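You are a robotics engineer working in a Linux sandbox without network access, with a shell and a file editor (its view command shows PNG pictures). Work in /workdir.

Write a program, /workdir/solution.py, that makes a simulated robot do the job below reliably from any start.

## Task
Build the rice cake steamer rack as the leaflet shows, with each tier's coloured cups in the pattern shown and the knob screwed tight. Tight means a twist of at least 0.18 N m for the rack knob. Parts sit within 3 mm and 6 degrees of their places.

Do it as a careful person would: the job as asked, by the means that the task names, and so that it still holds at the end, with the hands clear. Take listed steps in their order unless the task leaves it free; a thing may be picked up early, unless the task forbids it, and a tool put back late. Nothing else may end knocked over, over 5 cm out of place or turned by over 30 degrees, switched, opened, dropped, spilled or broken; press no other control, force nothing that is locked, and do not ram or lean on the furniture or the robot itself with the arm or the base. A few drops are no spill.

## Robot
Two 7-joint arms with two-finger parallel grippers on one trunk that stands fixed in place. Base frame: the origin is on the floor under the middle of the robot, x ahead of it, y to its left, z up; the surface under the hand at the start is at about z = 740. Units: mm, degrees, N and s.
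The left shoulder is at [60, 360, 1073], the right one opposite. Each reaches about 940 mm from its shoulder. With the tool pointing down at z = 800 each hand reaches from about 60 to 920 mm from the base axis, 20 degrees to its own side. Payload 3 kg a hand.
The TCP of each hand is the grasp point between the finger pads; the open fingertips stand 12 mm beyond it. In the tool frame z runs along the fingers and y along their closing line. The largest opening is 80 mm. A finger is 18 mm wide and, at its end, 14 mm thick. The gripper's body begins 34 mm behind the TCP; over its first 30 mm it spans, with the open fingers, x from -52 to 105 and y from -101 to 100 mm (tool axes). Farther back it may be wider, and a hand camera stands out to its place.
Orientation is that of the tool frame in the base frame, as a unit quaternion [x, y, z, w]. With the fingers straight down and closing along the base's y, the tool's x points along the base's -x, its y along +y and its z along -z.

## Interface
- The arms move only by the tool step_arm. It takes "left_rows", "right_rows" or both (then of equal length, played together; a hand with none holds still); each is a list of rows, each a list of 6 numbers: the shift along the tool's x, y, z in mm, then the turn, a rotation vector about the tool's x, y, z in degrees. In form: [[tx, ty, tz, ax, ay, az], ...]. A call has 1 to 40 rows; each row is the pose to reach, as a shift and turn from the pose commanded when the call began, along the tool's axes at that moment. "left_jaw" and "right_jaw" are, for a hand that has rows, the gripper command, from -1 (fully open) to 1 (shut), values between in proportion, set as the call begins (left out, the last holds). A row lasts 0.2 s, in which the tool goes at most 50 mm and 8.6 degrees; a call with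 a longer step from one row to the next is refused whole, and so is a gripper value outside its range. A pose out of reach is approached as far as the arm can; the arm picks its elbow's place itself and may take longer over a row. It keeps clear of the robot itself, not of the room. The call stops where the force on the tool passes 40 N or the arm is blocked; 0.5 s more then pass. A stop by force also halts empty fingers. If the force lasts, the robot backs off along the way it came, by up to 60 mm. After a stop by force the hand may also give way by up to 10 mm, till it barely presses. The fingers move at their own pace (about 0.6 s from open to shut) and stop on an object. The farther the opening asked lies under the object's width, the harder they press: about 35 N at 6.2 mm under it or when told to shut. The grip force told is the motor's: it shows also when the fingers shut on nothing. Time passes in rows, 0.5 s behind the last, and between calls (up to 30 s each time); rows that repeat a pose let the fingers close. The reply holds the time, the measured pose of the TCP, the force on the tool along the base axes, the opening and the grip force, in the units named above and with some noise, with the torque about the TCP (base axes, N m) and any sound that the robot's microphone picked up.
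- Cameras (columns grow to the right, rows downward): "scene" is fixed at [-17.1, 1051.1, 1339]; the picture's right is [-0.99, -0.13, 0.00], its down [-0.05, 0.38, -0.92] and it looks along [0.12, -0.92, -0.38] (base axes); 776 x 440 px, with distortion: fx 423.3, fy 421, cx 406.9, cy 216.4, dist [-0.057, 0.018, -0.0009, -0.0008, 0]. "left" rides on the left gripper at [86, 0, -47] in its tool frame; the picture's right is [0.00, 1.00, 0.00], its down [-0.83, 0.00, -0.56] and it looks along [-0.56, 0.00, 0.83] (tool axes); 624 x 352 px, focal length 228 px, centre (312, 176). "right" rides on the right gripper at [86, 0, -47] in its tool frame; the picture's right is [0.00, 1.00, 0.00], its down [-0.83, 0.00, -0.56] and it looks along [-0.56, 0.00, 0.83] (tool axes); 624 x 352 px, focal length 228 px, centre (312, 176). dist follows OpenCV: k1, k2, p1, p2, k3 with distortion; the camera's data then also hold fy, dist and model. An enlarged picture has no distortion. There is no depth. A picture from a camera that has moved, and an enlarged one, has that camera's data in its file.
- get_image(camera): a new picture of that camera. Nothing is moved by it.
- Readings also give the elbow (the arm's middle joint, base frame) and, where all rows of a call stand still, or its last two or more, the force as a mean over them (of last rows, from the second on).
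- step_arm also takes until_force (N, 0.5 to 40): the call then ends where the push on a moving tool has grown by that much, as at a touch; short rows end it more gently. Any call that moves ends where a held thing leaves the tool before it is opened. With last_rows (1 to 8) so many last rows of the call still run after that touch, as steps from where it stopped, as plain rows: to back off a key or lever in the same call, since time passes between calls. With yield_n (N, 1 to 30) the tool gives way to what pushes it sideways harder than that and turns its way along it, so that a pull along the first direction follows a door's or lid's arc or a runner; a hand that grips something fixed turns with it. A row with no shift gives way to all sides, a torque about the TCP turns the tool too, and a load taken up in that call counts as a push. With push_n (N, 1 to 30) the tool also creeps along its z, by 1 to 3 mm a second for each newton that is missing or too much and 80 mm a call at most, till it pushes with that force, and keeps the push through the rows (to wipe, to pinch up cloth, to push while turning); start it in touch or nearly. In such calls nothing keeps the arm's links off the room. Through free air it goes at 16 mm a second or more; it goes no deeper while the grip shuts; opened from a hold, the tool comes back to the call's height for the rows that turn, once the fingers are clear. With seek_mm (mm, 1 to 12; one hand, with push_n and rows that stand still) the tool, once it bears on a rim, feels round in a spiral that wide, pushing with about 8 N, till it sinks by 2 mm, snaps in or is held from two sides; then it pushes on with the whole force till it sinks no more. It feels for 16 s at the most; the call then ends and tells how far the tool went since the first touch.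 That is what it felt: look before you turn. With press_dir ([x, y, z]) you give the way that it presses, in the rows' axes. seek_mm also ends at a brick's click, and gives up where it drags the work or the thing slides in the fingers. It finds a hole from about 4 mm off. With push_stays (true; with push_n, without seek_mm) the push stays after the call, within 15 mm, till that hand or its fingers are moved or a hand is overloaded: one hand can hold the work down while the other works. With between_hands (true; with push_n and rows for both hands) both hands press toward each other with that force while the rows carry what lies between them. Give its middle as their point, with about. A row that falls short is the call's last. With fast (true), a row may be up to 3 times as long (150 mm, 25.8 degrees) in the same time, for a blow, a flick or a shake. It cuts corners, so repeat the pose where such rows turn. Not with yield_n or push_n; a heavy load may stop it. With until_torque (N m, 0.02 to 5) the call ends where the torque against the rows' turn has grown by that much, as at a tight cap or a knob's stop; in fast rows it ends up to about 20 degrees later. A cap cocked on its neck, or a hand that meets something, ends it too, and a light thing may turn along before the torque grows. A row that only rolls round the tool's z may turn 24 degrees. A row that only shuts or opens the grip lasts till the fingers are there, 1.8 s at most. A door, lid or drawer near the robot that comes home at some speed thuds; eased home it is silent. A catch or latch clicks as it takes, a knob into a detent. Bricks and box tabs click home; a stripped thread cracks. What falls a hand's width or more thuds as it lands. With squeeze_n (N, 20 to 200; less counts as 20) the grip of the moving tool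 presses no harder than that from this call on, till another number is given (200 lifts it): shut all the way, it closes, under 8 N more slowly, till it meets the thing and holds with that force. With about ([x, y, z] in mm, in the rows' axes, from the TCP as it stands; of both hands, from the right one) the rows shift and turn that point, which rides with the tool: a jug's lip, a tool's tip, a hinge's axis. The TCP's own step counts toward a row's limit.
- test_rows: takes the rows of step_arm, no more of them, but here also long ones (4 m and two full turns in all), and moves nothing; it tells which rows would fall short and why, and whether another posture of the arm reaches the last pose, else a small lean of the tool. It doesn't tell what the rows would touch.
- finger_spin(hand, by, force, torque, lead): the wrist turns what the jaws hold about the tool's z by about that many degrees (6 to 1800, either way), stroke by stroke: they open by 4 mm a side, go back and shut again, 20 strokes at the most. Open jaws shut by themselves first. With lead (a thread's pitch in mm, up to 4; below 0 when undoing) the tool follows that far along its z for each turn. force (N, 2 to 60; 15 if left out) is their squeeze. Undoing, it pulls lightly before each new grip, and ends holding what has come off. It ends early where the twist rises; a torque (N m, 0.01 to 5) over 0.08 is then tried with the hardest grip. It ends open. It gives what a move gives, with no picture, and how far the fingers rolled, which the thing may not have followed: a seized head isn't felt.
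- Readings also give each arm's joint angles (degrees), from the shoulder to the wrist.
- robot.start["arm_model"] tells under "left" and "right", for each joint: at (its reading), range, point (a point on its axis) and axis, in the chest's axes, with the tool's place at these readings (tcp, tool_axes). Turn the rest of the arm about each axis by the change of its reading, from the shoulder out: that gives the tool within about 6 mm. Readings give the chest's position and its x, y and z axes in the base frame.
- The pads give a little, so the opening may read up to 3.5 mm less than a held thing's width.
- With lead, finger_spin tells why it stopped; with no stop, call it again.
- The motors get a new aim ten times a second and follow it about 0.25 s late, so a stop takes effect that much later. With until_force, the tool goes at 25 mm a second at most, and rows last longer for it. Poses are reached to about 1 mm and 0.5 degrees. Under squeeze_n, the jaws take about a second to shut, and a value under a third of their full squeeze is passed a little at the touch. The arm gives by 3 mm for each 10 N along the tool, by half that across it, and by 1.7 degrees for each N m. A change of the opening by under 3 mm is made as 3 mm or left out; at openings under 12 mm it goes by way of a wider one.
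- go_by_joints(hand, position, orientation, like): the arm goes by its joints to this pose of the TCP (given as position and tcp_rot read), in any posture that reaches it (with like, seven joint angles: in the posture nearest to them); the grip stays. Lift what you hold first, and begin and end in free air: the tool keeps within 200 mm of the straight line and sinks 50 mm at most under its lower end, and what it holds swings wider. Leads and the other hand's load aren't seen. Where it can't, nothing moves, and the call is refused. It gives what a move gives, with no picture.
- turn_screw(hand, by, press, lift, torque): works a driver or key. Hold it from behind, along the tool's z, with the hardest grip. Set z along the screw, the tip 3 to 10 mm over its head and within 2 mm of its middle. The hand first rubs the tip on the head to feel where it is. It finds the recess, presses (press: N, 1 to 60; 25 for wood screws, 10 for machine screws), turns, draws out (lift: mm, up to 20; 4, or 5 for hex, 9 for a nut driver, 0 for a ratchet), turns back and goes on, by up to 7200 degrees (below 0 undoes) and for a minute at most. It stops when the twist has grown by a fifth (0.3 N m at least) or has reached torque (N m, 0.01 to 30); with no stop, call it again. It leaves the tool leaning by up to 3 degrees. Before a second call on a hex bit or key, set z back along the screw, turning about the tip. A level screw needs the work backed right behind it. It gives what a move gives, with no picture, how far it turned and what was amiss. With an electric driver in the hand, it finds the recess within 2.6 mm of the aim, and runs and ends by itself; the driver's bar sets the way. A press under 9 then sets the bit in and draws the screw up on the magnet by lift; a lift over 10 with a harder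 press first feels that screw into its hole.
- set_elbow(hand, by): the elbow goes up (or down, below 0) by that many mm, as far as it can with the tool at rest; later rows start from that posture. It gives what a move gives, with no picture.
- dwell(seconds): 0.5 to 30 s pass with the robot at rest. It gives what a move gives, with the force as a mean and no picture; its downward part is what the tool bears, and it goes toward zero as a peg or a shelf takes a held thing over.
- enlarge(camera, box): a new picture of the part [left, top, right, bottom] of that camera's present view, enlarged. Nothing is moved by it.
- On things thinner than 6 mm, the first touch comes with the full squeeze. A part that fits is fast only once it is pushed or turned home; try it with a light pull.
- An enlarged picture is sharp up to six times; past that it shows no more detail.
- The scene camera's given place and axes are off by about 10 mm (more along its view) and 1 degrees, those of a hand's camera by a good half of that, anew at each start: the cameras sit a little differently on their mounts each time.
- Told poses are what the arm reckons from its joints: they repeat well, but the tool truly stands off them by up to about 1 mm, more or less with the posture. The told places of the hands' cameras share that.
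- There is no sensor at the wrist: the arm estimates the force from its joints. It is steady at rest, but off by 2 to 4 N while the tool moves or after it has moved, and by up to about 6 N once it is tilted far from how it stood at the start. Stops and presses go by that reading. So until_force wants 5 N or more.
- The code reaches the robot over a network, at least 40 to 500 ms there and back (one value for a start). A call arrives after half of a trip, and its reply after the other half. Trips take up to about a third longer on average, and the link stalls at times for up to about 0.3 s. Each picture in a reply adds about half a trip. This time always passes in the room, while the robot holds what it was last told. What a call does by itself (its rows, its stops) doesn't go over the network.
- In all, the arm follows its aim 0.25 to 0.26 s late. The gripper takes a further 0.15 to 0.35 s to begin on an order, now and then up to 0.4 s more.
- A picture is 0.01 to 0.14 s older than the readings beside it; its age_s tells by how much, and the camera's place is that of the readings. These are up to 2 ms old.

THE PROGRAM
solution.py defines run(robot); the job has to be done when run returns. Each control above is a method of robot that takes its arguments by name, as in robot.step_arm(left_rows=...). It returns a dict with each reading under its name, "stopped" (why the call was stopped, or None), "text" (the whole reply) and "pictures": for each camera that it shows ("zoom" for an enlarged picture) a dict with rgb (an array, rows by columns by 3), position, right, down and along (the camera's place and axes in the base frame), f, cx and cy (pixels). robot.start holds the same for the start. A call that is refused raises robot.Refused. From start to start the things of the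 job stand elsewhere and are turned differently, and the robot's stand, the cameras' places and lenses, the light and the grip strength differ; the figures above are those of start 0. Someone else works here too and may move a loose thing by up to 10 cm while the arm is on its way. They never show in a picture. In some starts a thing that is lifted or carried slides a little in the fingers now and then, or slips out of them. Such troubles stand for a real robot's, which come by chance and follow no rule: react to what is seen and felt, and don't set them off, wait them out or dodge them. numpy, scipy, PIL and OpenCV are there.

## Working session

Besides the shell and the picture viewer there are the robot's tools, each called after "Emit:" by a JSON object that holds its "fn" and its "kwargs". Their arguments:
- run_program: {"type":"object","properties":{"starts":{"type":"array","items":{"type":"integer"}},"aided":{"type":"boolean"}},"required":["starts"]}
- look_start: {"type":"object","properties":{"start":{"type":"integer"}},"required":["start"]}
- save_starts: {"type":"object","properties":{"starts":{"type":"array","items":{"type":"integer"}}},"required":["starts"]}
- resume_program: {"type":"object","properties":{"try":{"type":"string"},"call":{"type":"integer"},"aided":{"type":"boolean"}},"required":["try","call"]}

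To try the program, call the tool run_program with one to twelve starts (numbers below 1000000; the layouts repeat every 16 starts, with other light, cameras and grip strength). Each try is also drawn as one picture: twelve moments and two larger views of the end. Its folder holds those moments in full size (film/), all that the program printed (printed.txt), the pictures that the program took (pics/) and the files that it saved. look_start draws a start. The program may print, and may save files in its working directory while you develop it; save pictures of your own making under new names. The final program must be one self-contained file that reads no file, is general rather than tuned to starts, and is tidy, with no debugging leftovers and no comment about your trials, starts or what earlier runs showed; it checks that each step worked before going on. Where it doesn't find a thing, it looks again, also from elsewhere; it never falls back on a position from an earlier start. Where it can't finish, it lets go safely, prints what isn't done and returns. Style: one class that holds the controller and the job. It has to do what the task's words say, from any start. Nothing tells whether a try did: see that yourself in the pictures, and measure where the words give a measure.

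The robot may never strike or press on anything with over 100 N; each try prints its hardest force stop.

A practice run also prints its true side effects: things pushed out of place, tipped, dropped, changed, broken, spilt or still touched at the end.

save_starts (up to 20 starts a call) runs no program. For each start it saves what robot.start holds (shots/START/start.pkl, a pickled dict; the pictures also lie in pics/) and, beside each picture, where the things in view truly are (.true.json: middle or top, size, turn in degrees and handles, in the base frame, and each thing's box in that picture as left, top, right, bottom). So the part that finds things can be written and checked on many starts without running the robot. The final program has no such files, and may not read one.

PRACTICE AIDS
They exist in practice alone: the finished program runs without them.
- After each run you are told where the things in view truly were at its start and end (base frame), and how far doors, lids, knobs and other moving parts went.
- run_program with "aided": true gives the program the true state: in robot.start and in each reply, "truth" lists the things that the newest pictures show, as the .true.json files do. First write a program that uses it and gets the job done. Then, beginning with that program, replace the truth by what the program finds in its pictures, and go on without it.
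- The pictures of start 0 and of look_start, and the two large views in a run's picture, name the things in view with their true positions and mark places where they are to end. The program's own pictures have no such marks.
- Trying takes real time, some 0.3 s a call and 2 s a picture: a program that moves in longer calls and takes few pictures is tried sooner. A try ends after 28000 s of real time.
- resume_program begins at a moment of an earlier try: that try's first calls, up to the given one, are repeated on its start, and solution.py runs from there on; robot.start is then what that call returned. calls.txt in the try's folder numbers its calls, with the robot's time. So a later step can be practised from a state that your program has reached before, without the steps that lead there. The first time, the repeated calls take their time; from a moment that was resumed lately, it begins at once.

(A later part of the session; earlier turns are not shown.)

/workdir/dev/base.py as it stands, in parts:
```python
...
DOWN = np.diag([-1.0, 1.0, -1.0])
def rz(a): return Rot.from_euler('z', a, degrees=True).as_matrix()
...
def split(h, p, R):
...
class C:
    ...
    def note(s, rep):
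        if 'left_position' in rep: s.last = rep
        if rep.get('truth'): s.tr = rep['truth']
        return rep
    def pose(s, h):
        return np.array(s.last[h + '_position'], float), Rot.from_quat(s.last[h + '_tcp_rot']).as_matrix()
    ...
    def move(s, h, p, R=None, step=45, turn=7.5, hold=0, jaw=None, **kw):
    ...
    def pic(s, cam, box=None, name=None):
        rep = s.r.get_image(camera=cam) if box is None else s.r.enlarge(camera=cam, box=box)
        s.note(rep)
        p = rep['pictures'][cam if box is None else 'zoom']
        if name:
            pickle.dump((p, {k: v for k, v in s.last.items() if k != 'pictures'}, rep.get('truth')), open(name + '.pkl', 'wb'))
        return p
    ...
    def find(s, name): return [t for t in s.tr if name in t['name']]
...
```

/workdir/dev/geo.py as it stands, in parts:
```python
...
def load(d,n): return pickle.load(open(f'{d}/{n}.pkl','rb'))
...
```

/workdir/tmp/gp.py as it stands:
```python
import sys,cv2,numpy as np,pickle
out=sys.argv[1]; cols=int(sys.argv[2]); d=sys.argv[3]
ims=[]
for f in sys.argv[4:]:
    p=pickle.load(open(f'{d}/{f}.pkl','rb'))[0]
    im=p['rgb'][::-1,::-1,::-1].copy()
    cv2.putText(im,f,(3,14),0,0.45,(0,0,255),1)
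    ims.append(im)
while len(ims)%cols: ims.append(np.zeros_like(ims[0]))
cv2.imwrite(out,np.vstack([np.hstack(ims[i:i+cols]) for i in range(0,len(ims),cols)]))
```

```bash
cd /workdir; grep -n -E "spin|rolled|'name'" runs/006_start5/printed.txt | tail -n 22 | cut -c1-900; echo; cut -c1-700 runs/007_start5/printed.txt | tail -n 40
```

```text
12:[{'name': 'green cake cup', 'centre': [520.0, 206.0, 903.0], 'size': [49.0, 47.0, 28.0], 'yaw': -80.0, 'tilt': 1, 'foot_top_z': [888.0, 917.0]}]
21:[577.88304599  92.99025249 781.        ] [{'name': 'green cake cup', 'centre': [577.0, 93.0, 770.0], 'size': [49.0, 47.0, 28.0], 'yaw': -168.0, 'tilt': 0, 'foot_top_z': [756.0, 784.0]}] {'name': 'steamer rack base', 'centre': [579.0, 29.0, 800.0], 'size': [190.0, 190.0, 120.0], 'yaw': -89.0, 'tilt': 0, 'foot_top_z': [740.0, 860.0]}
28:[{'name': 'green cake cup', 'centre': [486.0, 286.0, 902.0], 'size': [49.0, 47.0, 28.0], 'yaw': 170.0, 'tilt': 0, 'foot_top_z': [888.0, 916.0]}]
37:[524.14129276  -3.96243679 781.        ] [{'name': 'green cake cup', 'centre': [577.0, 93.0, 770.0], 'size': [49.0, 47.0, 28.0], 'yaw': -168.0, 'tilt': 0, 'foot_top_z': [756.0, 784.0]}, {'name': 'green cake cup', 'centre': [524.0, -4.0, 770.0], 'size': [49.0, 47.0, 28.0], 'yaw': -151.0, 'tilt': 0, 'foot_top_z': [756.0, 784.0]}] {'name': 'steamer rack base', 'centre': [579.0, 29.0, 800.0], 'size': [190.0, 190.0, 120.0], 'yaw': -89.0, 'tilt': 0, 'foot_top_z': [740.0, 860.0]}
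47:[{'name': 'pink cake cup', 'centre': [606.0, 210.0, 901.0], 'size': [49.0, 47.0, 28.0], 'yaw': -151.0, 'tilt': 0, 'foot_top_z': [887.0, 915.0]}]
53:[523.02433874  60.0278157  781.        ] [{'name': 'green cake cup', 'centre': [577.0, 93.0, 770.0], 'size': [49.0, 47.0, 28.0], 'yaw': -168.0, 'tilt': 0, 'foot_top_z': [756.0, 784.0]}, {'name': 'green cake cup', 'centre': [524.0, -4.0, 770.0], 'size': [49.0, 47.0, 28.0], 'yaw': -151.0, 'tilt': 0, 'foot_top_z': [756.0, 784.0]}, {'name': 'pink cake cup', 'centre': [522.0, 61.0, 770.0], 'size': [49.0, 47.0, 28.0], 'yaw': -178.0, 'tilt': 0, 'foot_top_z': [756.0, 784.0]}] {'name': 'steamer rack base', 'centre': [579.0, 29.0, 800.0], 'size': [190.0, 190.0, 120.0], 'yaw': -89.0, 'tilt': 0, 'foot_top_z': [740.0, 860.0]}
69:{'name': 'spacer tube', 'centre': [446.0, -113.0, 930.0], 'size': [22.0, 21.0, 52.0], 'yaw': 85.0, 'tilt': 0, 'foot_top_z': [904.0, 956.0]}
75:{'name': 'spacer tube', 'centre': [580.0, 30.0, 891.0], 'size': [22.0, 21.0, 52.0], 'yaw': 86.0, 'tilt': 0, 'foot_top_z': [865.0, 917.0]} {'name': 'steamer rack base', 'centre': [579.0, 29.0, 800.0], 'size': [190.0, 190.0, 120.0], 'yaw': -89.0, 'tilt': 0, 'foot_top_z': [740.0, 860.0]}
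78:{'name': 'spacer tube', 'centre': [579.0, 29.0, 810.0], 'size': [22.0, 21.0, 52.0], 'yaw': 86.0, 'tilt': 0, 'foot_top_z': [784.0, 836.0]} {'name': 'steamer rack base', 'centre': [579.0, 29.0, 800.0], 'size': [190.0, 190.0, 120.0], 'yaw': -89.0, 'tilt': 0, 'foot_top_z': [740.0, 860.0]}
81:{'name': 'spacer tube', 'centre': [579.0, 29.0, 782.0], 'size': [22.0, 21.0, 52.0], 'yaw': 87.0, 'tilt': 0, 'foot_top_z': [756.0, 808.0]} {'name': 'steamer rack base', 'centre': [579.0, 29.0, 800.0], 'size': [190.0, 190.0, 120.0], 'yaw': -89.0, 'tilt': 0, 'foot_top_z': [740.0, 860.0]}
96:{'name': 'steamer rack tier', 'centre': [616.0, -329.0, 939.0], 'size': [190.0, 190.0, 38.0], 'yaw': 8.0, 'tilt': 0, 'foot_top_z': [919.0, 958.0]}
102:{'name': 'steamer rack tier', 'centre': [579.0, 29.0, 885.0], 'size': [190.0, 190.0, 38.0], 'yaw': 30.0, 'tilt': 0, 'foot_top_z': [865.0, 904.0]} {'name': 'steamer rack base', 'centre': [579.0, 29.0, 800.0], 'size': [190.0, 190.0, 120.0], 'yaw': -89.0, 'tilt': 0, 'foot_top_z': [740.0, 860.0]}
105:{'name': 'steamer rack tier', 'centre': [580.0, 29.0, 827.0], 'size': [190.0, 190.0, 38.0], 'yaw': 30.0, 'tilt': 0, 'foot_top_z': [808.0, 846.0]} {'name': 'steamer rack base', 'centre': [579.0, 29.0, 800.0], 'size': [190.0, 190.0, 120.0], 'yaw': -89.0, 'tilt': 0, 'foot_top_z': [740.0, 860.0]}
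108:{'name': 'steamer rack tier', 'centre': [579.0, 29.0, 827.0], 'size': [190.0, 190.0, 38.0], 'yaw': 31.0, 'tilt': 0, 'foot_top_z': [808.0, 846.0]} {'name': 'steamer rack base', 'centre': [579.0, 29.0, 800.0], 'size': [190.0, 190.0, 120.0], 'yaw': -89.0, 'tilt': 0, 'foot_top_z': [740.0, 860.0]}
123:{'name': 'rack knob', 'centre': [560.0, -105.0, 918.0], 'size': [36.0, 36.0, 30.0], 'yaw': 55.0, 'tilt': 6, 'foot_top_z': [900.0, 935.0]}
129:{'name': 'rack knob', 'centre': [578.0, 30.0, 875.0], 'size': [36.0, 36.0, 30.0], 'yaw': 55.0, 'tilt': 1, 'foot_top_z': [859.0, 890.0]} {'name': 'steamer rack base', 'centre': [580.0, 31.0, 800.0], 'size': [190.0, 190.0, 120.0], 'yaw': -89.0, 'tilt': 0, 'foot_top_z': [740.0, 860.0]}
131:{'name': 'rack knob', 'centre': [578.0, 31.0, 876.0], 'size': [36.0, 36.0, 30.0], 'yaw': 55.0, 'tilt': 0, 'foot_top_z': [861.0, 891.0]} {'name': 'steamer rack base', 'centre': [577.0, 30.0, 800.0], 'size': [190.0, 190.0, 120.0], 'yaw': -89.0, 'tilt': 0, 'foot_top_z': [740.0, 860.0]}
132:    ['time_s: 188.3', 'right_position: [579.4, 30.9, 888.9]', 'right_ft_force: [-0.2, 2.0, 1.1]', 'right_mean force: [-0.26, 2.03, 1.2]', 'right_moment: [-0.19, -0.09, -0.06]', 'right_finger_gap: 0.0', 'right_gripper_force: 0.0', 'right_joint angles: [23.3, 31.2, 15.1, 103.5, -10.7, 47.2, -46.0]', 'stops so far: 1, the hardest at 42 N', 'fingers rolled: 110.0', 'strokes: 2', 'stopped: the grip shut on nothing']
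133:{'stopped': 'the grip shut on nothing', 'time_s': 188.3, 'stops so far': '1, the hardest at 42 N', 'fingers rolled': 110.0, 'strokes': 2, 'pictures': {}}
134:{'name': 'rack knob', 'centre': [594.0, 55.0, 833.0], 'size': [36.0, 36.0, 30.0], 'yaw': -21.0, 'tilt': 146, 'foot_top_z': [807.0, 859.0]} {'name': 'steamer rack base', 'centre': [577.0, 30.0, 800.0], 'size': [190.0, 190.0, 120.0], 'yaw': -89.0, 'tilt': 0, 'foot_top_z': [740.0, 860.0]} {'name': 'steamer rack tier', 'centre': [577.0, 31.0, 827.0], 'size': [190.0, 190.0, 38.0], 'yaw': 27.0, 'tilt': 0, 'foot_top_z': [808.0, 846.0]}

move right [ 450 -200 1000] -> [450.2, -199.9, 999.4] [-0.7, 1.5, 0.6] 47.7 [ 24 -16  -2 147  -1  49  23] None 
move right [ 566. -116.  950.] -> [565.5, -115.5, 950.9] [-0.2, 0.1, -0.2] 51.8 [ 26  11  -1 123   1  46 -35] None 
move right [ 566. -116.  856.] -> [567.1, -116.0, 855.5] [-0.1, 2.2, 0.5] 51.8 [ 26  22  -1 125   0  34 -34] None 
move right [ 566.6 -116.   855.8] -> [567.1, -116.0, 855.7] [-0.1, 2.2, 0.6] 51.8 [ 26  22  -1 125   0  34 -34] None 
move right [ 566.6 -116.   855.8] -> [565.8, -115.6, 857.1] [0.3, 1.8, -0.2] 51.8 [ 26  22   0 125   1  34 -35] None 
move right [ 566. -116.  766.] -> [566.0, -116.2, 765.6] [1.7, 1.5, 1.6] 51.8 [ 27  34  -1 123   2  24 -36] None 
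move right [ 566. -116.  766.] -> [565.9, -116.2, 765.9] [1.0, 1.3, 0.1] 34.0 [ 27  34  -1 123   2  24 -36] None 
move right [ 566. -116.  950.] -> [567.1, -114.7, 948.9] [-0.1, 1.9, 0.6] 34.0 [ 27  12  -1 123   0  46 -35] None 
([567.0, -114.0, 939.0], 55.0, 0)
move right [579.  29. 950.] -> [579.6, 29.3, 949.5] [0.3, -0.3, -1.6] 34.0 [ 44  25  -9 103   4  52  54] None 
move right [579.  29. 891.] -> [578.3, 27.8, 891.6] [0.3, 0.6, 0.2] 34.0 [ 44  30  -8 105   5  46  54] None 
move right [578.6  28.4 891.3] -> [578.7, 28.5, 892.1] [0.3, 0.3, 0.2] 34.0 [ 44  30  -8 105   5  46  54] None 
move right [578.8  28.8 891.6] -> [578.8, 28.4, 891.1] [0.3, 0.4, 0.6] 34.0 [ 44  30  -8 105   5  46  54] None 
([579.0, 28.0, 880.0], -25.0, 0) ([579.0, 29.0, 800.0], -89.0, 0)
move right [579.  29. 876.] -> [578.7, 29.6, 879.2] [1.1, 0.5, 1.7] 34.0 [ 44  31  -8 105   6  45  53] stopped in row 2 (right hand): the force on the tool changed by as much as was asked; the commanded pose now lies on the row's line, as far along as the tool got ["stopped in row 2 (right hand): the force on the tool changed by as much as was asked; the commanded pose now lies on the row's line, as far along as the tool got"]
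([579.0, 29.0, 868.0], -25.0, 0) ([579.0, 29.0, 800.0], -89.0, 0)
    ['time_s: 231.6', 'right_position: [579.4, 27.8, 874.9]', 'right_ft_force: [0.5, 1.6, -0.9]', 'right_mean force: [0.42, 1.68, -0.8]', 'right_moment: [-0.07, 0.09, 0.07]', 'right_finger_gap: 52.5', 'right_gripper_force: 0.1', 'right_joint angles: [53.7, 32.6, -18.5, 104.6, 13.8, 44.9, 118.8]', 'fingers rolled: 970.0', 'strokes: 6']
([579.0, 28.0, 865.0], 85.0, 0) ([579.0, 28.0, 800.0], -90.0, 0) ([579.0, 28.0, 827.0], 29.0, 0)
    ['time_s: 298.4', 'right_position: [580.1, 26.2, 871.9]', 'right_ft_force: [0.7, 1.2, -1.0]', 'right_mean force: [0.55, 1.26, -0.98]', 'right_moment: [-0.01, 0.04, 0.01]', 'right_finger_gap: 53.3', 'right_gripper_force: 0.0', 'right_joint angles: [54.2, 33.0, -19.1, 104.8, 14.2, 44.5, 118.8]', 'fingers rolled: 900.0', 'strokes: 6']
([580.0, 26.0, 862.0], -96.0, 0) ([580.0, 26.0, 800.0], -91.0, 0) ([580.0, 26.0, 827.0], 28.0, 0)
    ['time_s: 362.9', 'right_position: [579.4, 25.4, 870.8]', 'right_ft_force: [0.1, 1.6, -0.7]', 'right_mean force: [-0.15, 1.63, -1.1]', 'right_moment: [-0.23, -0.01, 0.1]', 'right_finger_gap: 53.3', 'right_gripper_force: 0.2', 'right_joint angles: [29.2, 31.7, 8.2, 105.0, -7.9, 43.9, 11.1]', 'fingers rolled: 599.0', 'strokes: 6']
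([579.0, 25.0, 861.0], 40.0, 0) ([579.0, 25.0, 800.0], -2.0, 0) ([580.0, 25.0, 827.0], 117.0, 0)
    ['time_s: 435.9', 'right_position: [578.4, 23.9, 870.2]', 'right_ft_force: [0.8, 0.6, -0.8]', 'right_mean force: [1.06, 0.62, -0.77]', 'right_moment: [-0.07, 0.1, 0.02]', 'right_finger_gap: 52.2', 'right_gripper_force: 0.1', 'right_joint angles: [51.3, 32.3, -15.9, 105.4, 11.2, 43.9, 118.9]', 'fingers rolled: 841.0', 'strokes: 8']
([578.0, 26.0, 861.0], -63.0, 0) ([578.0, 26.0, 800.0], -102.0, 0) ([578.0, 26.0, 827.0], 17.0, 0)
    ['time_s: 501.0', 'right_position: [576.5, 23.4, 868.9]', 'right_ft_force: [0.1, 0.8, -0.6]', 'right_mean force: [-0.13, 1.62, -1.42]', 'right_moment: [-0.01, 0.0, 0.04]', 'right_finger_gap: 53.3', 'right_gripper_force: 0.1', 'right_joint angles: [29.0, 31.5, 8.4, 105.5, -7.7, 44.0, 9.3]', 'fingers rolled: 599.0', 'strokes: 6']
([575.0, 22.0, 861.0], 77.0, 0) ([575.0, 22.0, 800.0], 35.0, 0) ([575.0, 22.0, 827.0], 154.0, 0)
move right [579.  29. 980.] -> [578.3, 29.0, 980.0] [0.3, 1.3, -0.6] 79.9 [ 36  22   1 102   0  55  58] None 
```

```bash
cd /workdir; cat > dev/e8.py <<'EOF'
def run(robot):
    c = C(robot); h = 'right'; c.quiet = True
    def get(n):
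        t = c.find(n)[0]; return t['centre'], t['yaw']
    def st(tag, **kw):
        r = c.note(robot.step_arm(**kw))
        print(tag, r['time_s'], r['right_position'], 'yaw %.1f' % split(h, *c.pose(h))[6], 'F', r['right_ft_force'], 'Mz', r['right_moment'][2], r['right_finger_gap'], (r['stopped'] or '')[:70], [l for l in r['text'].split('\n') if 'sound' in l or 'hear' in l] or '')
        return r
    def roll(a, per=22.5, z=0): 
        n = int(np.ceil(abs(a) / per)); return [[0, 0, z, 0, 0, a * (i + 1) / n] for i in range(n)]
    def state():
        c.pic(h); print('     knob', get('knob'), 'base', get('base'), 'tier', get('tier')[1])
    Z = [[0] * 6]
    c.move(h, [450, -200, 1000], DOWN); c.pic(h)
    G = np.array(get('knob')[0]) + [0, 0, 11]; R = rz(60) @ DOWN
    c.move(h, [G[0], G[1], 950], R, jaw=-0.3); c.move(h, G + [0, 0, 90], R); r = c.move(h, G, R, until_force=8, hold=1)
    if r['stopped']: return
    c.move(h, G, R, jaw=1, squeeze_n=200, hold=3)
    c.move(h, [G[0], G[1], 950], R); c.pic(h)
    B = get('base')[0]
    P = np.array([B[0], B[1], 860 + 26 + 5]); R = rz(190) @ DOWN
    c.move(h, [P[0], P[1], 950], R); c.move(h, P, R, hold=2); c.move(h, (P + c.pose(h)[0]) / 2, R, hold=1)
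    r = c.move(h, P - [0, 0, 15], R, until_force=5, hold=2); state()
    st('seek', right_rows=Z * 3, push_n=10, seek_mm=3); state()
    z = c.pose(h)[0][2]; xy = c.pose(h)[0][:2]
    st('relax', right_rows=[[0, 0, -3, 0, 0, 0]] * 2)
    def regrip(z):
        st('open', right_rows=[[0, 0, -1, 0, 0, 0]] * 2, right_jaw=-0.2)
        c.move(h, np.r_[xy, z], R, turn=8.5, hold=1) if False else None
        p0, R0 = c.pose(h); d = R0.T @ (np.r_[xy, z] - p0); a = 190 - split(h, p0, R0)[6]
        st('back', right_rows=[[*map(float, d), 0, 0, r[5]] for r in roll(-a)] + [[*map(float, d), 0, 0, -a]])
        st('shut', right_rows=Z, right_jaw=1)
    for i in range(7):
        r = st('turn', right_rows=roll(250, z=1), until_torque=0.3); z -= 250 / 360 * 1.25
        if i in (0, 5, 6) or r['stopped']: state()
        regrip(z)
        if r['stopped']: break
    for j in range(3):
        st('press', right_rows=[[0, 0, 3, 0, 0, 0], [0, 0, 6.5, 0, 0, 0], [0, 0, 6.5, 0, 0, 0]])
        for i in range(8):
            r = st('t30', right_rows=roll(30, 10), until_torque=0.35)
            c.pic(h); print('     ', get('knob'), get('base')[1], get('tier')[1])
            if r['stopped']: break
        if r['stopped'] or abs(get('base')[1] + 89) > 20: break
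        st('relax', right_rows=[[0, 0, -6, 0, 0, 0]] * 2)
        regrip(z)
    for i in range(4):
        st('t3', right_rows=roll(3, 1) + roll(3, 1)[-1:] * 2)
    state()
    for i in range(10):
        st('u3', right_rows=roll(-3, 1) + roll(-3, 1)[-1:] * 2)
    state()
EOF
cat dev/base.py dev/e8.py > solution.py
```

```text
(no output)
```

Emit:
{"fn": "resume_program", "kwargs": {"try": "006_start5", "call": 124, "aided": true}}

```text
start 5: the program crashed; ended at 186 s after 20 calls; force stops 0; side effects: none; picture: runs/009_start5/film.png
truly, at the start (base frame, mm): steamer rack base middle [579.0, 29.0, 800.0], turned -89.0 degrees; pink cake cup middle [484.0, 409.0, 758.0], turned -89.0 degrees; green cake cup middle [520.0, 206.0, 762.0], turned -80.0 degrees; pink cake cup middle [702.0, 466.0, 754.0], turned -131.0 degrees; green cake cup middle [488.0, 285.0, 762.0], turned 170.0 degrees; pink cake cup middle [608.0, 211.0, 762.0], turned -151.0 degrees; green cake cup middle [672.0, 293.0, 762.0], turned 69.0 degrees; yellow cake cup middle [353.0, 211.0, 758.0], turned 13.0 degrees; yellow cake cup middle [403.0, 465.0, 754.0], turned 129.0 degrees; purple cake cup middle [653.0, 366.0, 762.0], turned 179.0 degrees; yellow cake cup middle [598.0, 475.0, 754.0], turned -108.0 degrees; yellow cake cup middle [416.0, 308.0, 762.0], turned 11.0 degrees; purple cake cup middle [572.0, 355.0, 762.0], turned -90.0 degrees; spacer tube middle [446.0, -112.0, 766.0], turned 85.0 degrees; steamer rack tier middle [616.0, -330.0, 767.0], turned 8.0 degrees; rack knob middle [566.0, -116.0, 755.0], turned 55.0 degrees
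truly, at the end (base frame, mm): steamer rack base middle [584.0, 27.0, 800.0], turned -92.0 degrees; pink cake cup middle [484.0, 409.0, 758.0], turned -89.0 degrees; green cake cup middle [586.0, 92.0, 770.0], turned -171.0 degrees; pink cake cup middle [702.0, 466.0, 754.0], turned -131.0 degrees; pink cake cup middle [528.0, 62.0, 770.0], turned 178.0 degrees; green cake cup middle [672.0, 293.0, 762.0], turned 69.0 degrees; yellow cake cup middle [353.0, 211.0, 758.0], turned 13.0 degrees; yellow cake cup middle [403.0, 465.0, 754.0], turned 129.0 degrees; purple cake cup middle [653.0, 366.0, 762.0], turned 179.0 degrees; yellow cake cup middle [598.0, 475.0, 754.0], turned -108.0 degrees; yellow cake cup middle [416.0, 308.0, 762.0], turned 11.0 degrees; purple cake cup middle [572.0, 355.0, 762.0], turned -90.0 degrees; steamer rack tier middle [583.0, 27.0, 827.0], turned 27.0 degrees; rack knob middle [584.0, 27.0, 868.0], turned -65.0 degrees; wide white board middle [531.0, 272.0, 744.0], turned -90.0 degrees; steamer leaflet middle [888.0, 27.0, 873.0], turned -75.0 degrees
move right [579.  29. 876.] -> [579.3, 29.1, 879.1] [0.0, 2.0, 0.5] 34.0 [  22   32   16  104  -12   45 -145] stopped in row 2 (right hand): the force on the tool changed by as much as was asked; the commanded pose now lies on the row's line, as far along as the tool got ["stopped in row 2 (right hand): the force on the tool changed by as much as was asked; the commanded pose now lies on the row's line, as far along as the tool got"]
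     knob ([579.0, 29.0, 868.0], -175.0) base ([579.0, 29.0, 800.0], -89.0) tier 30.0
seek 179.6 [582.7, 29.5, 878.8] yaw 188.9 F [-1.9, 4.2, 6.7] Mz 0.0 34.0  
     knob ([583.0, 30.0, 868.0], -176.0) base ([583.0, 30.0, 800.0], -90.0) tier 30.0
relax 180.8 [582.8, 27.9, 878.7] yaw 189.5 F [-1.4, 3.3, 0.1] Mz 0.0 34.0  
turn 184.3 [583.7, 26.9, 878.0] yaw -60.0 F [0.2, 1.2, -5.3] Mz 0.07 34.0  
     knob ([584.0, 27.0, 868.0], -65.0) base ([584.0, 27.0, 800.0], -92.0) tier 27.0
open 185.5 [583.8, 26.8, 880.0] yaw -60.5 F [0.1, 0.9, -1.8] Mz 0.0 48.1  
Traceback (most recent call last):
  File "solution.py", line 116, in run
    regrip(z)
    ~~~~~~^^^
  File "solution.py", line 111, in regrip
    st('back', right_rows=[[*map(float, d), 0, 0, r[5]] for r in roll(-a)] + [[*map(float, d), 0, 0, -a]])
    ~~^^^^^^^^^^^^^^^^^^^^^^^^^^^^^^^^^^^^^^^^^^^^^^^^^^^^^^^^^^^^^^^^^^^^^^^^^^^^^^^^^^^^^^^^^^^^^^^^^^^^
  File "solution.py", line 86, in st
    r = c.note(robot.step_arm(**kw))
               ~~~~~~~~~~~~~~^^^^^^
Refused: row 1 steps farther than a row can; nothing moved
```

```bash
cd /workdir; python - <<'EOF'
s=open('dev/e8.py').read()
s=s.replace("""    st('seek', right_rows=Z * 3, push_n=10, seek_mm=3); state()
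""","")
s=s.replace("""    st('relax', right_rows=[[0, 0, -3, 0, 0, 0]] * 2)
    def regrip""","""    def regrip""")
s=s.replace("""[[*map(float, d), 0, 0, r[5]] for r in roll(-a)] + [[*map(float, d), 0, 0, -a]]""","""roll(-a) + [[*map(float, d), 0, 0, -a]] * 2""")
open('dev/e8.py','w').write(s)
EOF
cat dev/base.py dev/e8.py > solution.py
```

```text
(no output)
```

Emit:
{"fn": "resume_program", "kwargs": {"try": "006_start5", "call": 124, "aided": true}}

```text
start 5: the program ran to its end; ended at 285 s after 96 calls; force stops 0; side effects: rack knob is still touched; picture: runs/010_start5/film.png
truly, at the start (base frame, mm): steamer rack base middle [579.0, 29.0, 800.0], turned -89.0 degrees; pink cake cup middle [484.0, 409.0, 758.0], turned -89.0 degrees; green cake cup middle [520.0, 206.0, 762.0], turned -80.0 degrees; pink cake cup middle [702.0, 466.0, 754.0], turned -131.0 degrees; green cake cup middle [488.0, 285.0, 762.0], turned 170.0 degrees; pink cake cup middle [608.0, 211.0, 762.0], turned -151.0 degrees; green cake cup middle [672.0, 293.0, 762.0], turned 69.0 degrees; yellow cake cup middle [353.0, 211.0, 758.0], turned 13.0 degrees; yellow cake cup middle [403.0, 465.0, 754.0], turned 129.0 degrees; purple cake cup middle [653.0, 366.0, 762.0], turned 179.0 degrees; yellow cake cup middle [598.0, 475.0, 754.0], turned -108.0 degrees; yellow cake cup middle [416.0, 308.0, 762.0], turned 11.0 degrees; purple cake cup middle [572.0, 355.0, 762.0], turned -90.0 degrees; spacer tube middle [446.0, -112.0, 766.0], turned 85.0 degrees; steamer rack tier middle [616.0, -330.0, 767.0], turned 8.0 degrees; rack knob middle [566.0, -116.0, 755.0], turned 55.0 degrees
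truly, at the end (base frame, mm): steamer rack base middle [581.0, 29.0, 800.0], turned -78.0 degrees; pink cake cup middle [484.0, 409.0, 758.0], turned -89.0 degrees; green cake cup middle [566.0, 92.0, 770.0], turned -157.0 degrees; pink cake cup middle [702.0, 466.0, 754.0], turned -131.0 degrees; pink cake cup middle [518.0, 49.0, 770.0], turned -167.0 degrees; green cake cup middle [672.0, 293.0, 762.0], turned 69.0 degrees; yellow cake cup middle [353.0, 211.0, 758.0], turned 13.0 degrees; yellow cake cup middle [403.0, 465.0, 754.0], turned 129.0 degrees; purple cake cup middle [653.0, 366.0, 762.0], turned 179.0 degrees; yellow cake cup middle [598.0, 475.0, 754.0], turned -108.0 degrees; yellow cake cup middle [416.0, 308.0, 762.0], turned 11.0 degrees; purple cake cup middle [572.0, 355.0, 762.0], turned -90.0 degrees; steamer rack tier middle [581.0, 29.0, 827.0], turned 40.0 degrees; rack knob middle [581.0, 29.0, 861.0], turned 170.0 degrees; wide white board middle [531.0, 272.0, 744.0], turned -90.0 degrees; steamer leaflet middle [888.0, 27.0, 873.0], turned -75.0 degrees
29.5, 871.8] yaw -50.1 F [0.7, 3.1, -0.4] Mz 0.09 34.0  
open 245.8 [579.6, 29.1, 872.7] yaw -50.1 F [1.2, 1.1, -1.6] Mz 0.11 48.1  
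back 249.1 [579.9, 28.4, 873.5] yaw 190.0 F [0.1, 1.0, 0.2] Mz 0.0 48.1  
shut 250.8 [580.0, 28.4, 873.6] yaw 189.9 F [0.2, 1.1, 0.0] Mz 0.01 34.4  
press 252.0 [580.0, 28.4, 873.5] yaw 189.9 F [-4.7, -2.8, 13.7] Mz 0.0 34.4  
t30 253.2 [580.1, 28.4, 873.4] yaw 160.2 F [-3.8, -1.7, 11.8] Mz 0.06 34.4  
      ([580.0, 29.0, 861.0], -35.0) -93.0 25.0
t30 254.7 [580.1, 28.4, 873.3] yaw 130.1 F [-3.9, -3.1, 11.4] Mz 0.05 34.4  
      ([580.0, 29.0, 861.0], -65.0) -93.0 25.0
t30 256.1 [580.1, 28.4, 873.2] yaw 100.2 F [-4.4, -2.6, 10.9] Mz -0.02 34.4  
      ([580.0, 29.0, 861.0], -95.0) -93.0 25.0
t30 257.5 [580.1, 28.4, 873.1] yaw 70.0 F [-3.7, -3.7, 11.1] Mz 0.01 34.4  
      ([580.0, 29.0, 861.0], -125.0) -93.0 25.0
t30 258.9 [580.0, 28.4, 873.0] yaw 40.0 F [-3.1, -1.7, 12.1] Mz 0.06 34.4  
      ([580.0, 29.0, 861.0], -155.0) -93.0 25.0
t30 260.3 [580.1, 28.7, 872.7] yaw 10.1 F [-4.1, -3.6, 11.4] Mz -0.02 34.4  
      ([580.0, 29.0, 861.0], 175.0) -93.0 25.0
t30 261.9 [580.6, 28.9, 872.4] yaw -15.2 F [-1.8, -0.3, 1.8] Mz -0.05 34.4 stopped in row 3 (right hand): the torque grew by the amount asked; th 
      ([580.0, 29.0, 861.0], 152.0) -92.0 26.0
t3 263.7 [580.3, 28.8, 872.4] yaw -18.1 F [1.4, 2.1, 0.0] Mz 0.06 34.4  
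t3 265.3 [580.4, 29.2, 872.6] yaw -21.0 F [0.4, 1.6, 1.3] Mz 0.18 34.4  
t3 267.0 [580.4, 29.0, 872.6] yaw -24.2 F [-1.3, -0.6, 1.3] Mz 0.17 34.4  
t3 268.6 [580.2, 29.0, 872.6] yaw -27.1 F [-1.4, 0.7, 1.4] Mz 0.17 34.4  
     knob ([580.0, 29.0, 861.0], 141.0) base ([580.0, 29.0, 800.0], -104.0) tier 14.0
u3 270.4 [580.4, 28.8, 872.6] yaw -24.4 F [0.0, 2.2, -0.8] Mz 0.09 34.4  
u3 272.0 [580.5, 28.8, 872.6] yaw -21.5 F [-1.7, 1.1, 0.6] Mz 0.1 34.4  
u3 273.7 [580.5, 29.0, 872.6] yaw -18.3 F [1.1, 1.8, -0.6] Mz 0.08 34.4  
u3 275.3 [580.4, 28.7, 872.6] yaw -15.3 F [-0.1, 1.1, 0.5] Mz 0.04 34.4  
u3 276.9 [580.4, 28.7, 872.6] yaw -12.3 F [-0.8, 0.5, 1.0] Mz 0.03 34.4  
u3 278.6 [580.6, 28.8, 872.7] yaw -9.2 F [1.1, 1.0, -0.2] Mz 0.03 34.4  
u3 280.2 [580.7, 28.8, 872.7] yaw -6.2 F [-1.0, 0.0, -0.1] Mz 0.05 34.4  
u3 281.8 [580.7, 28.9, 872.7] yaw -3.3 F [-0.4, 1.8, -0.9] Mz 0.06 34.4  
u3 283.4 [580.8, 28.8, 872.7] yaw -0.1 F [1.4, 2.0, -1.2] Mz 0.15 34.4  
u3 285.1 [581.2, 29.0, 872.6] yaw 2.4 F [1.0, 0.9, -0.7] Mz -0.1 34.4  
     knob ([581.0, 29.0, 861.0], 170.0) base ([581.0, 29.0, 800.0], -78.0) tier 40.0
```

```bash
cd /workdir; python - <<'EOF'
s=open('dev/e8.py').read()
i=s.index("    for i in range(7):")
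s=s[:i]+'''    for i in range(12):
        rows = [[0, 0, 5, 0, 0, 0], [0, 0, 10, 0, 0, 0]]
        st('press', right_rows=rows)
        r = st('turn', right_rows=roll(250, 22.5 if i < 7 else 12), until_torque=0.35); z -= 250 / 360 * 1.25
        if i > 6 or r['stopped']: state()
        if r['stopped']: break
        st('relax', right_rows=[[0, 0, -9, 0, 0, 0]])
        regrip(z)
    st('rest', right_rows=Z * 3)
    st('press', right_rows=[[0, 0, 5, 0, 0, 0], [0, 0, 11, 0, 0, 0], [0, 0, 11, 0, 0, 0]])
    r = st('conf', right_rows=roll(15, 2), until_torque=0.35); state()
    st('rest', right_rows=Z * 3)
    st('press', right_rows=[[0, 0, 5, 0, 0, 0], [0, 0, 15, 0, 0, 0], [0, 0, 15, 0, 0, 0]])
    for i in range(8):
        st('t2', right_rows=roll(2, 1) + roll(2, 1)[-1:] * 2)
        if i % 2: state()
    for i in range(14):
        st('u2', right_rows=roll(-2, 1) + roll(-2, 1)[-1:] * 2)
        if i % 2: state()
'''
open('dev/e8.py','w').write(s)
EOF
cat dev/base.py dev/e8.py > solution.py
```

```text
(no output)
```

Emit:
{"fn": "resume_program", "kwargs": {"try": "006_start5", "call": 124, "aided": true}}

```text
start 5: the program ran to its end; ended at 304 s after 104 calls; force stops 0; side effects: rack knob is still touched; picture: runs/011_start5/film.png
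truly, at the start (base frame, mm): steamer rack base middle [579.0, 29.0, 800.0], turned -89.0 degrees; pink cake cup middle [484.0, 409.0, 758.0], turned -89.0 degrees; green cake cup middle [520.0, 206.0, 762.0], turned -80.0 degrees; pink cake cup middle [702.0, 466.0, 754.0], turned -131.0 degrees; green cake cup middle [488.0, 285.0, 762.0], turned 170.0 degrees; pink cake cup middle [608.0, 211.0, 762.0], turned -151.0 degrees; green cake cup middle [672.0, 293.0, 762.0], turned 69.0 degrees; yellow cake cup middle [353.0, 211.0, 758.0], turned 13.0 degrees; yellow cake cup middle [403.0, 465.0, 754.0], turned 129.0 degrees; purple cake cup middle [653.0, 366.0, 762.0], turned 179.0 degrees; yellow cake cup middle [598.0, 475.0, 754.0], turned -108.0 degrees; yellow cake cup middle [416.0, 308.0, 762.0], turned 11.0 degrees; purple cake cup middle [572.0, 355.0, 762.0], turned -90.0 degrees; spacer tube middle [446.0, -112.0, 766.0], turned 85.0 degrees; steamer rack tier middle [616.0, -330.0, 767.0], turned 8.0 degrees; rack knob middle [566.0, -116.0, 755.0], turned 55.0 degrees
truly, at the end (base frame, mm): steamer rack base middle [582.0, 31.0, 800.0], turned -85.0 degrees; pink cake cup middle [484.0, 409.0, 758.0], turned -89.0 degrees; green cake cup middle [575.0, 96.0, 770.0], turned -164.0 degrees; pink cake cup middle [702.0, 466.0, 754.0], turned -131.0 degrees; pink cake cup middle [522.0, 58.0, 770.0], turned -174.0 degrees; green cake cup middle [672.0, 293.0, 762.0], turned 69.0 degrees; yellow cake cup middle [353.0, 211.0, 758.0], turned 13.0 degrees; yellow cake cup middle [403.0, 465.0, 754.0], turned 129.0 degrees; purple cake cup middle [653.0, 366.0, 762.0], turned 179.0 degrees; yellow cake cup middle [598.0, 475.0, 754.0], turned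 -108.0 degrees; yellow cake cup middle [416.0, 308.0, 762.0], turned 11.0 degrees; purple cake cup middle [572.0, 355.0, 762.0], turned -90.0 degrees; steamer rack tier middle [581.0, 31.0, 827.0], turned 35.0 degrees; rack knob middle [582.0, 31.0, 861.0], turned -180.0 degrees; wide white board middle [531.0, 272.0, 744.0], turned -90.0 degrees; steamer leaflet middle [888.0, 27.0, 873.0], turned -75.0 degrees
6 [583.4, 30.5, 869.3] yaw -0.3 F [-7.5, -3.7, 26.7] Mz 0.51 34.0  
     knob ([581.0, 31.0, 861.0], 155.0) base ([581.0, 31.0, 800.0], -85.0) tier 35.0
t2 275.2 [583.6, 30.5, 868.9] yaw -2.1 F [-8.0, -3.7, 27.5] Mz 0.54 34.0  
t2 276.6 [583.8, 30.5, 868.6] yaw -4.0 F [-4.4, -2.2, 24.5] Mz 0.55 34.0  
     knob ([582.0, 31.0, 861.0], 155.0) base ([582.0, 31.0, 800.0], -85.0) tier 35.0
t2 278.2 [584.0, 30.4, 868.2] yaw -6.0 F [-4.0, -2.7, 24.1] Mz 0.53 34.0  
t2 279.7 [584.1, 30.3, 867.6] yaw -8.4 F [-2.2, -4.6, 21.7] Mz 0.47 34.0  
     knob ([582.0, 31.0, 861.0], 154.0) base ([582.0, 31.0, 800.0], -85.0) tier 35.0
t2 281.3 [584.3, 30.2, 867.2] yaw -10.3 F [-2.4, -4.9, 22.4] Mz 0.44 34.0  
t2 282.7 [584.8, 30.2, 866.8] yaw -12.3 F [-2.8, -4.8, 21.8] Mz 0.54 34.0  
     knob ([582.0, 31.0, 861.0], 153.0) base ([582.0, 31.0, 800.0], -85.0) tier 34.0
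u2 284.3 [584.8, 30.3, 866.7] yaw -11.5 F [-3.5, -4.4, 21.5] Mz -0.26 34.0  
u2 285.7 [584.8, 30.4, 866.7] yaw -9.8 F [-2.5, -4.1, 20.1] Mz -0.08 34.0  
     knob ([582.0, 31.0, 861.0], 156.0) base ([582.0, 31.0, 800.0], -85.0) tier 35.0
u2 287.4 [584.8, 30.5, 866.6] yaw -7.3 F [-2.9, -2.9, 20.4] Mz -0.03 34.0  
u2 288.8 [584.8, 30.6, 866.6] yaw -5.3 F [-3.4, -3.0, 21.5] Mz -0.03 34.0  
     knob ([582.0, 31.0, 861.0], 160.0) base ([582.0, 31.0, 800.0], -85.0) tier 35.0
u2 290.4 [584.8, 30.7, 866.5] yaw -3.6 F [-1.3, -3.3, 19.9] Mz 0.0 34.0  
u2 291.8 [584.6, 30.9, 866.7] yaw -1.4 F [1.1, -1.7, 19.4] Mz 0.05 34.0  
     knob ([582.0, 31.0, 861.0], 164.0) base ([582.0, 31.0, 800.0], -85.0) tier 35.0
u2 293.4 [584.6, 31.0, 866.7] yaw 0.7 F [1.2, -1.3, 19.7] Mz 0.03 34.0  
u2 294.8 [584.6, 31.1, 866.7] yaw 2.7 F [0.0, 0.2, 19.5] Mz -0.08 34.0  
     knob ([582.0, 31.0, 861.0], 168.0) base ([582.0, 31.0, 800.0], -85.0) tier 35.0
u2 296.4 [584.6, 31.2, 866.7] yaw 5.0 F [0.7, 0.5, 19.1] Mz -0.05 34.0  
u2 297.9 [584.6, 31.3, 866.7] yaw 6.8 F [0.9, -0.6, 19.1] Mz -0.05 34.0  
     knob ([582.0, 31.0, 861.0], 172.0) base ([582.0, 31.0, 800.0], -85.0) tier 35.0
u2 299.5 [584.5, 31.4, 866.7] yaw 8.8 F [1.1, 0.0, 18.8] Mz -0.05 34.0  
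u2 300.9 [584.5, 31.3, 866.5] yaw 10.6 F [-0.1, -0.1, 18.9] Mz 0.01 34.0  
     knob ([582.0, 31.0, 861.0], 176.0) base ([582.0, 31.0, 800.0], -85.0) tier 35.0
u2 302.5 [584.5, 31.4, 866.4] yaw 13.1 F [-0.9, -0.4, 18.0] Mz -0.01 34.0  
u2 303.9 [584.5, 31.5, 866.4] yaw 14.9 F [0.1, 0.3, 18.8] Mz -0.01 34.0  
     knob ([582.0, 31.0, 861.0], -180.0) base ([582.0, 31.0, 800.0], -85.0) tier 35.0
```

```bash
cd /workdir; cut -c1-150 runs/011_start5/printed.txt | grep -v -E "^(open|shut|back|relax)" | sed -n '3,6p;17,38p'
```

```text
press 163.4 [579.5, 29.2, 878.7] yaw 190.4 F [-7.1, -3.5, 20.4] Mz 0.2 34.0  
turn 166.5 [579.9, 29.7, 877.8] yaw -59.6 F [-1.8, -2.4, 19.3] Mz 0.17 34.0  
press 174.5 [580.0, 29.1, 878.4] yaw 189.9 F [-6.3, -3.7, 18.8] Mz 0.06 34.0  
turn 177.5 [580.7, 30.7, 877.1] yaw -59.8 F [-2.7, 1.8, 16.9] Mz 0.0 34.0  
press 246.0 [579.6, 29.3, 872.4] yaw 190.0 F [-4.9, -5.5, 19.3] Mz 0.06 34.0  
turn 250.8 [580.1, 30.1, 871.6] yaw -59.7 F [-7.3, -1.1, 19.3] Mz 0.05 34.0  
     knob ([580.0, 30.0, 862.0], -18.0) base ([580.0, 30.0, 800.0], -90.0) tier 30.0
press 259.2 [579.3, 29.3, 871.6] yaw 190.0 F [-7.1, -4.3, 18.9] Mz -0.05 34.0  
turn 264.5 [580.9, 29.0, 871.0] yaw 3.8 F [0.4, 1.9, 0.5] Mz 0.17 34.0 stopped in row 17 (right hand): the torque grew by the amount asked; t 
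     knob ([580.0, 29.0, 861.0], 156.0) base ([580.0, 29.0, 800.0], -85.0) tier 34.0
rest 265.9 [580.9, 29.3, 871.0] yaw 3.7 F [1.7, 1.5, -0.2] Mz 0.1 34.0  
press 267.1 [581.9, 29.8, 870.8] yaw 3.7 F [-5.8, -3.2, 21.7] Mz 0.09 34.0  
conf 268.1 [581.9, 29.9, 870.6] yaw 3.1 F [-0.9, 0.9, -0.2] Mz -0.01 34.0 stopped in row 2 (right hand): the torque grew by the amount asked; th 
     knob ([580.0, 30.0, 861.0], 156.0) base ([580.0, 30.0, 800.0], -85.0) tier 35.0
rest 269.5 [581.9, 29.8, 870.6] yaw 3.1 F [0.1, 1.1, -0.4] Mz 0.04 34.0  
press 270.7 [582.2, 30.3, 870.5] yaw 3.1 F [-10.0, -5.9, 29.0] Mz 0.14 34.0  
t2 272.2 [583.0, 30.6, 870.1] yaw 1.9 F [-7.7, -4.1, 28.3] Mz 0.45 34.0  
t2 273.6 [583.4, 30.5, 869.3] yaw -0.3 F [-7.5, -3.7, 26.7] Mz 0.51 34.0  
     knob ([581.0, 31.0, 861.0], 155.0) base ([581.0, 31.0, 800.0], -85.0) tier 35.0
t2 275.2 [583.6, 30.5, 868.9] yaw -2.1 F [-8.0, -3.7, 27.5] Mz 0.54 34.0  
t2 276.6 [583.8, 30.5, 868.6] yaw -4.0 F [-4.4, -2.2, 24.5] Mz 0.55 34.0  
     knob ([582.0, 31.0, 861.0], 155.0) base ([582.0, 31.0, 800.0], -85.0) tier 35.0
t2 278.2 [584.0, 30.4, 868.2] yaw -6.0 F [-4.0, -2.7, 24.1] Mz 0.53 34.0  
t2 279.7 [584.1, 30.3, 867.6] yaw -8.4 F [-2.2, -4.6, 21.7] Mz 0.47 34.0  
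     knob ([582.0, 31.0, 861.0], 154.0) base ([582.0, 31.0, 800.0], -85.0) tier 35.0
t2 281.3 [584.3, 30.2, 867.2] yaw -10.3 F [-2.4, -4.9, 22.4] Mz 0.44 34.0  
```

```bash
cd /workdir; python tmp/gp.py tmp/a.png 2 runs/005_start17 sur_left0 sur_left1 sur_left2 sur_left3 sur_right0 sur_right1 sur_right2 sur_right3; python tmp/gp.py tmp/b.png 2 runs/006_start5 held3 hov4 heldspacer hovzspacer hovtier hovztier heldknob hovzknob; python - <<'EOF'
import pickle
for s in range(16):
    d=pickle.load(open(f'shots/{s}/start.pkl','rb'))
    print(s,[ (k,round(p['f'],1),p['cx'],p['cy'],'dist' in p,p['rgb'].shape[:2]) for k,p in d['pictures'].items() if k!='scene'], d['left_position'], d['right_position'], d['chest position'])
EOF
```

```text
0 [('right', 228.4, 312.0, 176.0, False, (352, 624)), ('left', 228.4, 312.0, 176.0, False, (352, 624))] [581.9, 277.7, 1015.2] [638.7, -232.1, 1075.8] [-0.0, -0.1, 1072.9]
1 [('right', 228.4, 312.0, 176.0, False, (352, 624)), ('left', 228.4, 312.0, 176.0, False, (352, 624))] [511.2, 394.4, 1053.8] [573.5, -156.8, 988.6] [0.0, 0.1, 1073.2]
2 [('right', 228.4, 312.0, 176.0, False, (352, 624)), ('left', 228.4, 312.0, 176.0, False, (352, 624))] [440.8, 349.6, 1094.2] [517.8, -91.7, 1067.5] [-0.0, -0.1, 1073.0]
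3 [('right', 228.4, 312.0, 176.0, False, (352, 624)), ('left', 228.4, 312.0, 176.0, False, (352, 624))] [564.0, 358.9, 1026.9] [555.3, -153.4, 1041.8] [0.1, 0.1, 1073.0]
4 [('right', 228.4, 312.0, 176.0, False, (352, 624)), ('left', 228.4, 312.0, 176.0, False, (352, 624))] [498.6, 472.6, 1043.8] [514.3, 7.8, 1090.1] [0.2, 0.1, 1073.1]
5 [('right', 228.4, 312.0, 176.0, False, (352, 624)), ('left', 228.4, 312.0, 176.0, False, (352, 624))] [443.3, 444.1, 1035.6] [634.8, -29.0, 1085.9] [0.0, 0.0, 1073.1]
6 [('right', 228.4, 312.0, 176.0, False, (352, 624)), ('left', 228.4, 312.0, 176.0, False, (352, 624))] [435.2, 361.2, 1081.1] [484.4, -39.6, 998.1] [-0.1, 0.1, 1072.9]
7 [('right', 228.4, 312.0, 176.0, False, (352, 624)), ('left', 228.4, 312.0, 176.0, False, (352, 624))] [495.6, 453.7, 1038.7] [548.5, 8.3, 1053.6] [-0.0, 0.1, 1072.9]
8 [('right', 228.4, 312.0, 176.0, False, (352, 624)), ('left', 228.4, 312.0, 176.0, False, (352, 624))] [442.8, 343.5, 1012.5] [482.6, -45.9, 1019.0] [0.0, 0.1, 1072.8]
9 [('right', 228.4, 312.0, 176.0, False, (352, 624)), ('left', 228.4, 312.0, 176.0, False, (352, 624))] [553.9, 193.2, 1013.5] [505.2, -227.6, 995.9] [0.1, 0.0, 1073.1]
10 [('right', 228.4, 312.0, 176.0, False, (352, 624)), ('left', 228.4, 312.0, 176.0, False, (352, 624))] [480.2, 388.8, 1082.7] [581.8, -5.5, 1077.8] [-0.2, 0.1, 1073.1]
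11 [('right', 228.4, 312.0, 176.0, False, (352, 624)), ('left', 228.4, 312.0, 176.0, False, (352, 624))] [410.1, 452.1, 1040.8] [623.5, -28.6, 993.8] [-0.1, 0.2, 1073.2]
12 [('right', 228.4, 312.0, 176.0, False, (352, 624)), ('left', 228.4, 312.0, 176.0, False, (352, 624))] [377.2, 427.3, 1085.8] [630.0, 8.3, 994.1] [0.0, 0.1, 1073.1]
13 [('right', 228.4, 312.0, 176.0, False, (352, 624)), ('left', 228.4, 312.0, 176.0, False, (352, 624))] [456.4, 405.7, 1095.5] [507.5, -85.2, 1005.2] [0.0, -0.1, 1072.9]
14 [('right', 228.4, 312.0, 176.0, False, (352, 624)), ('left', 228.4, 312.0, 176.0, False, (352, 624))] [482.6, 254.2, 1051.4] [619.4, -168.6, 1050.5] [-0.1, 0.1, 1073.0]
15 [('right', 228.4, 312.0, 176.0, False, (352, 624)), ('left', 228.4, 312.0, 176.0, False, (352, 624))] [408.2, 433.5, 1085.8] [485.3, 13.0, 1063.0] [0.2, 0.0, 1072.9]
```

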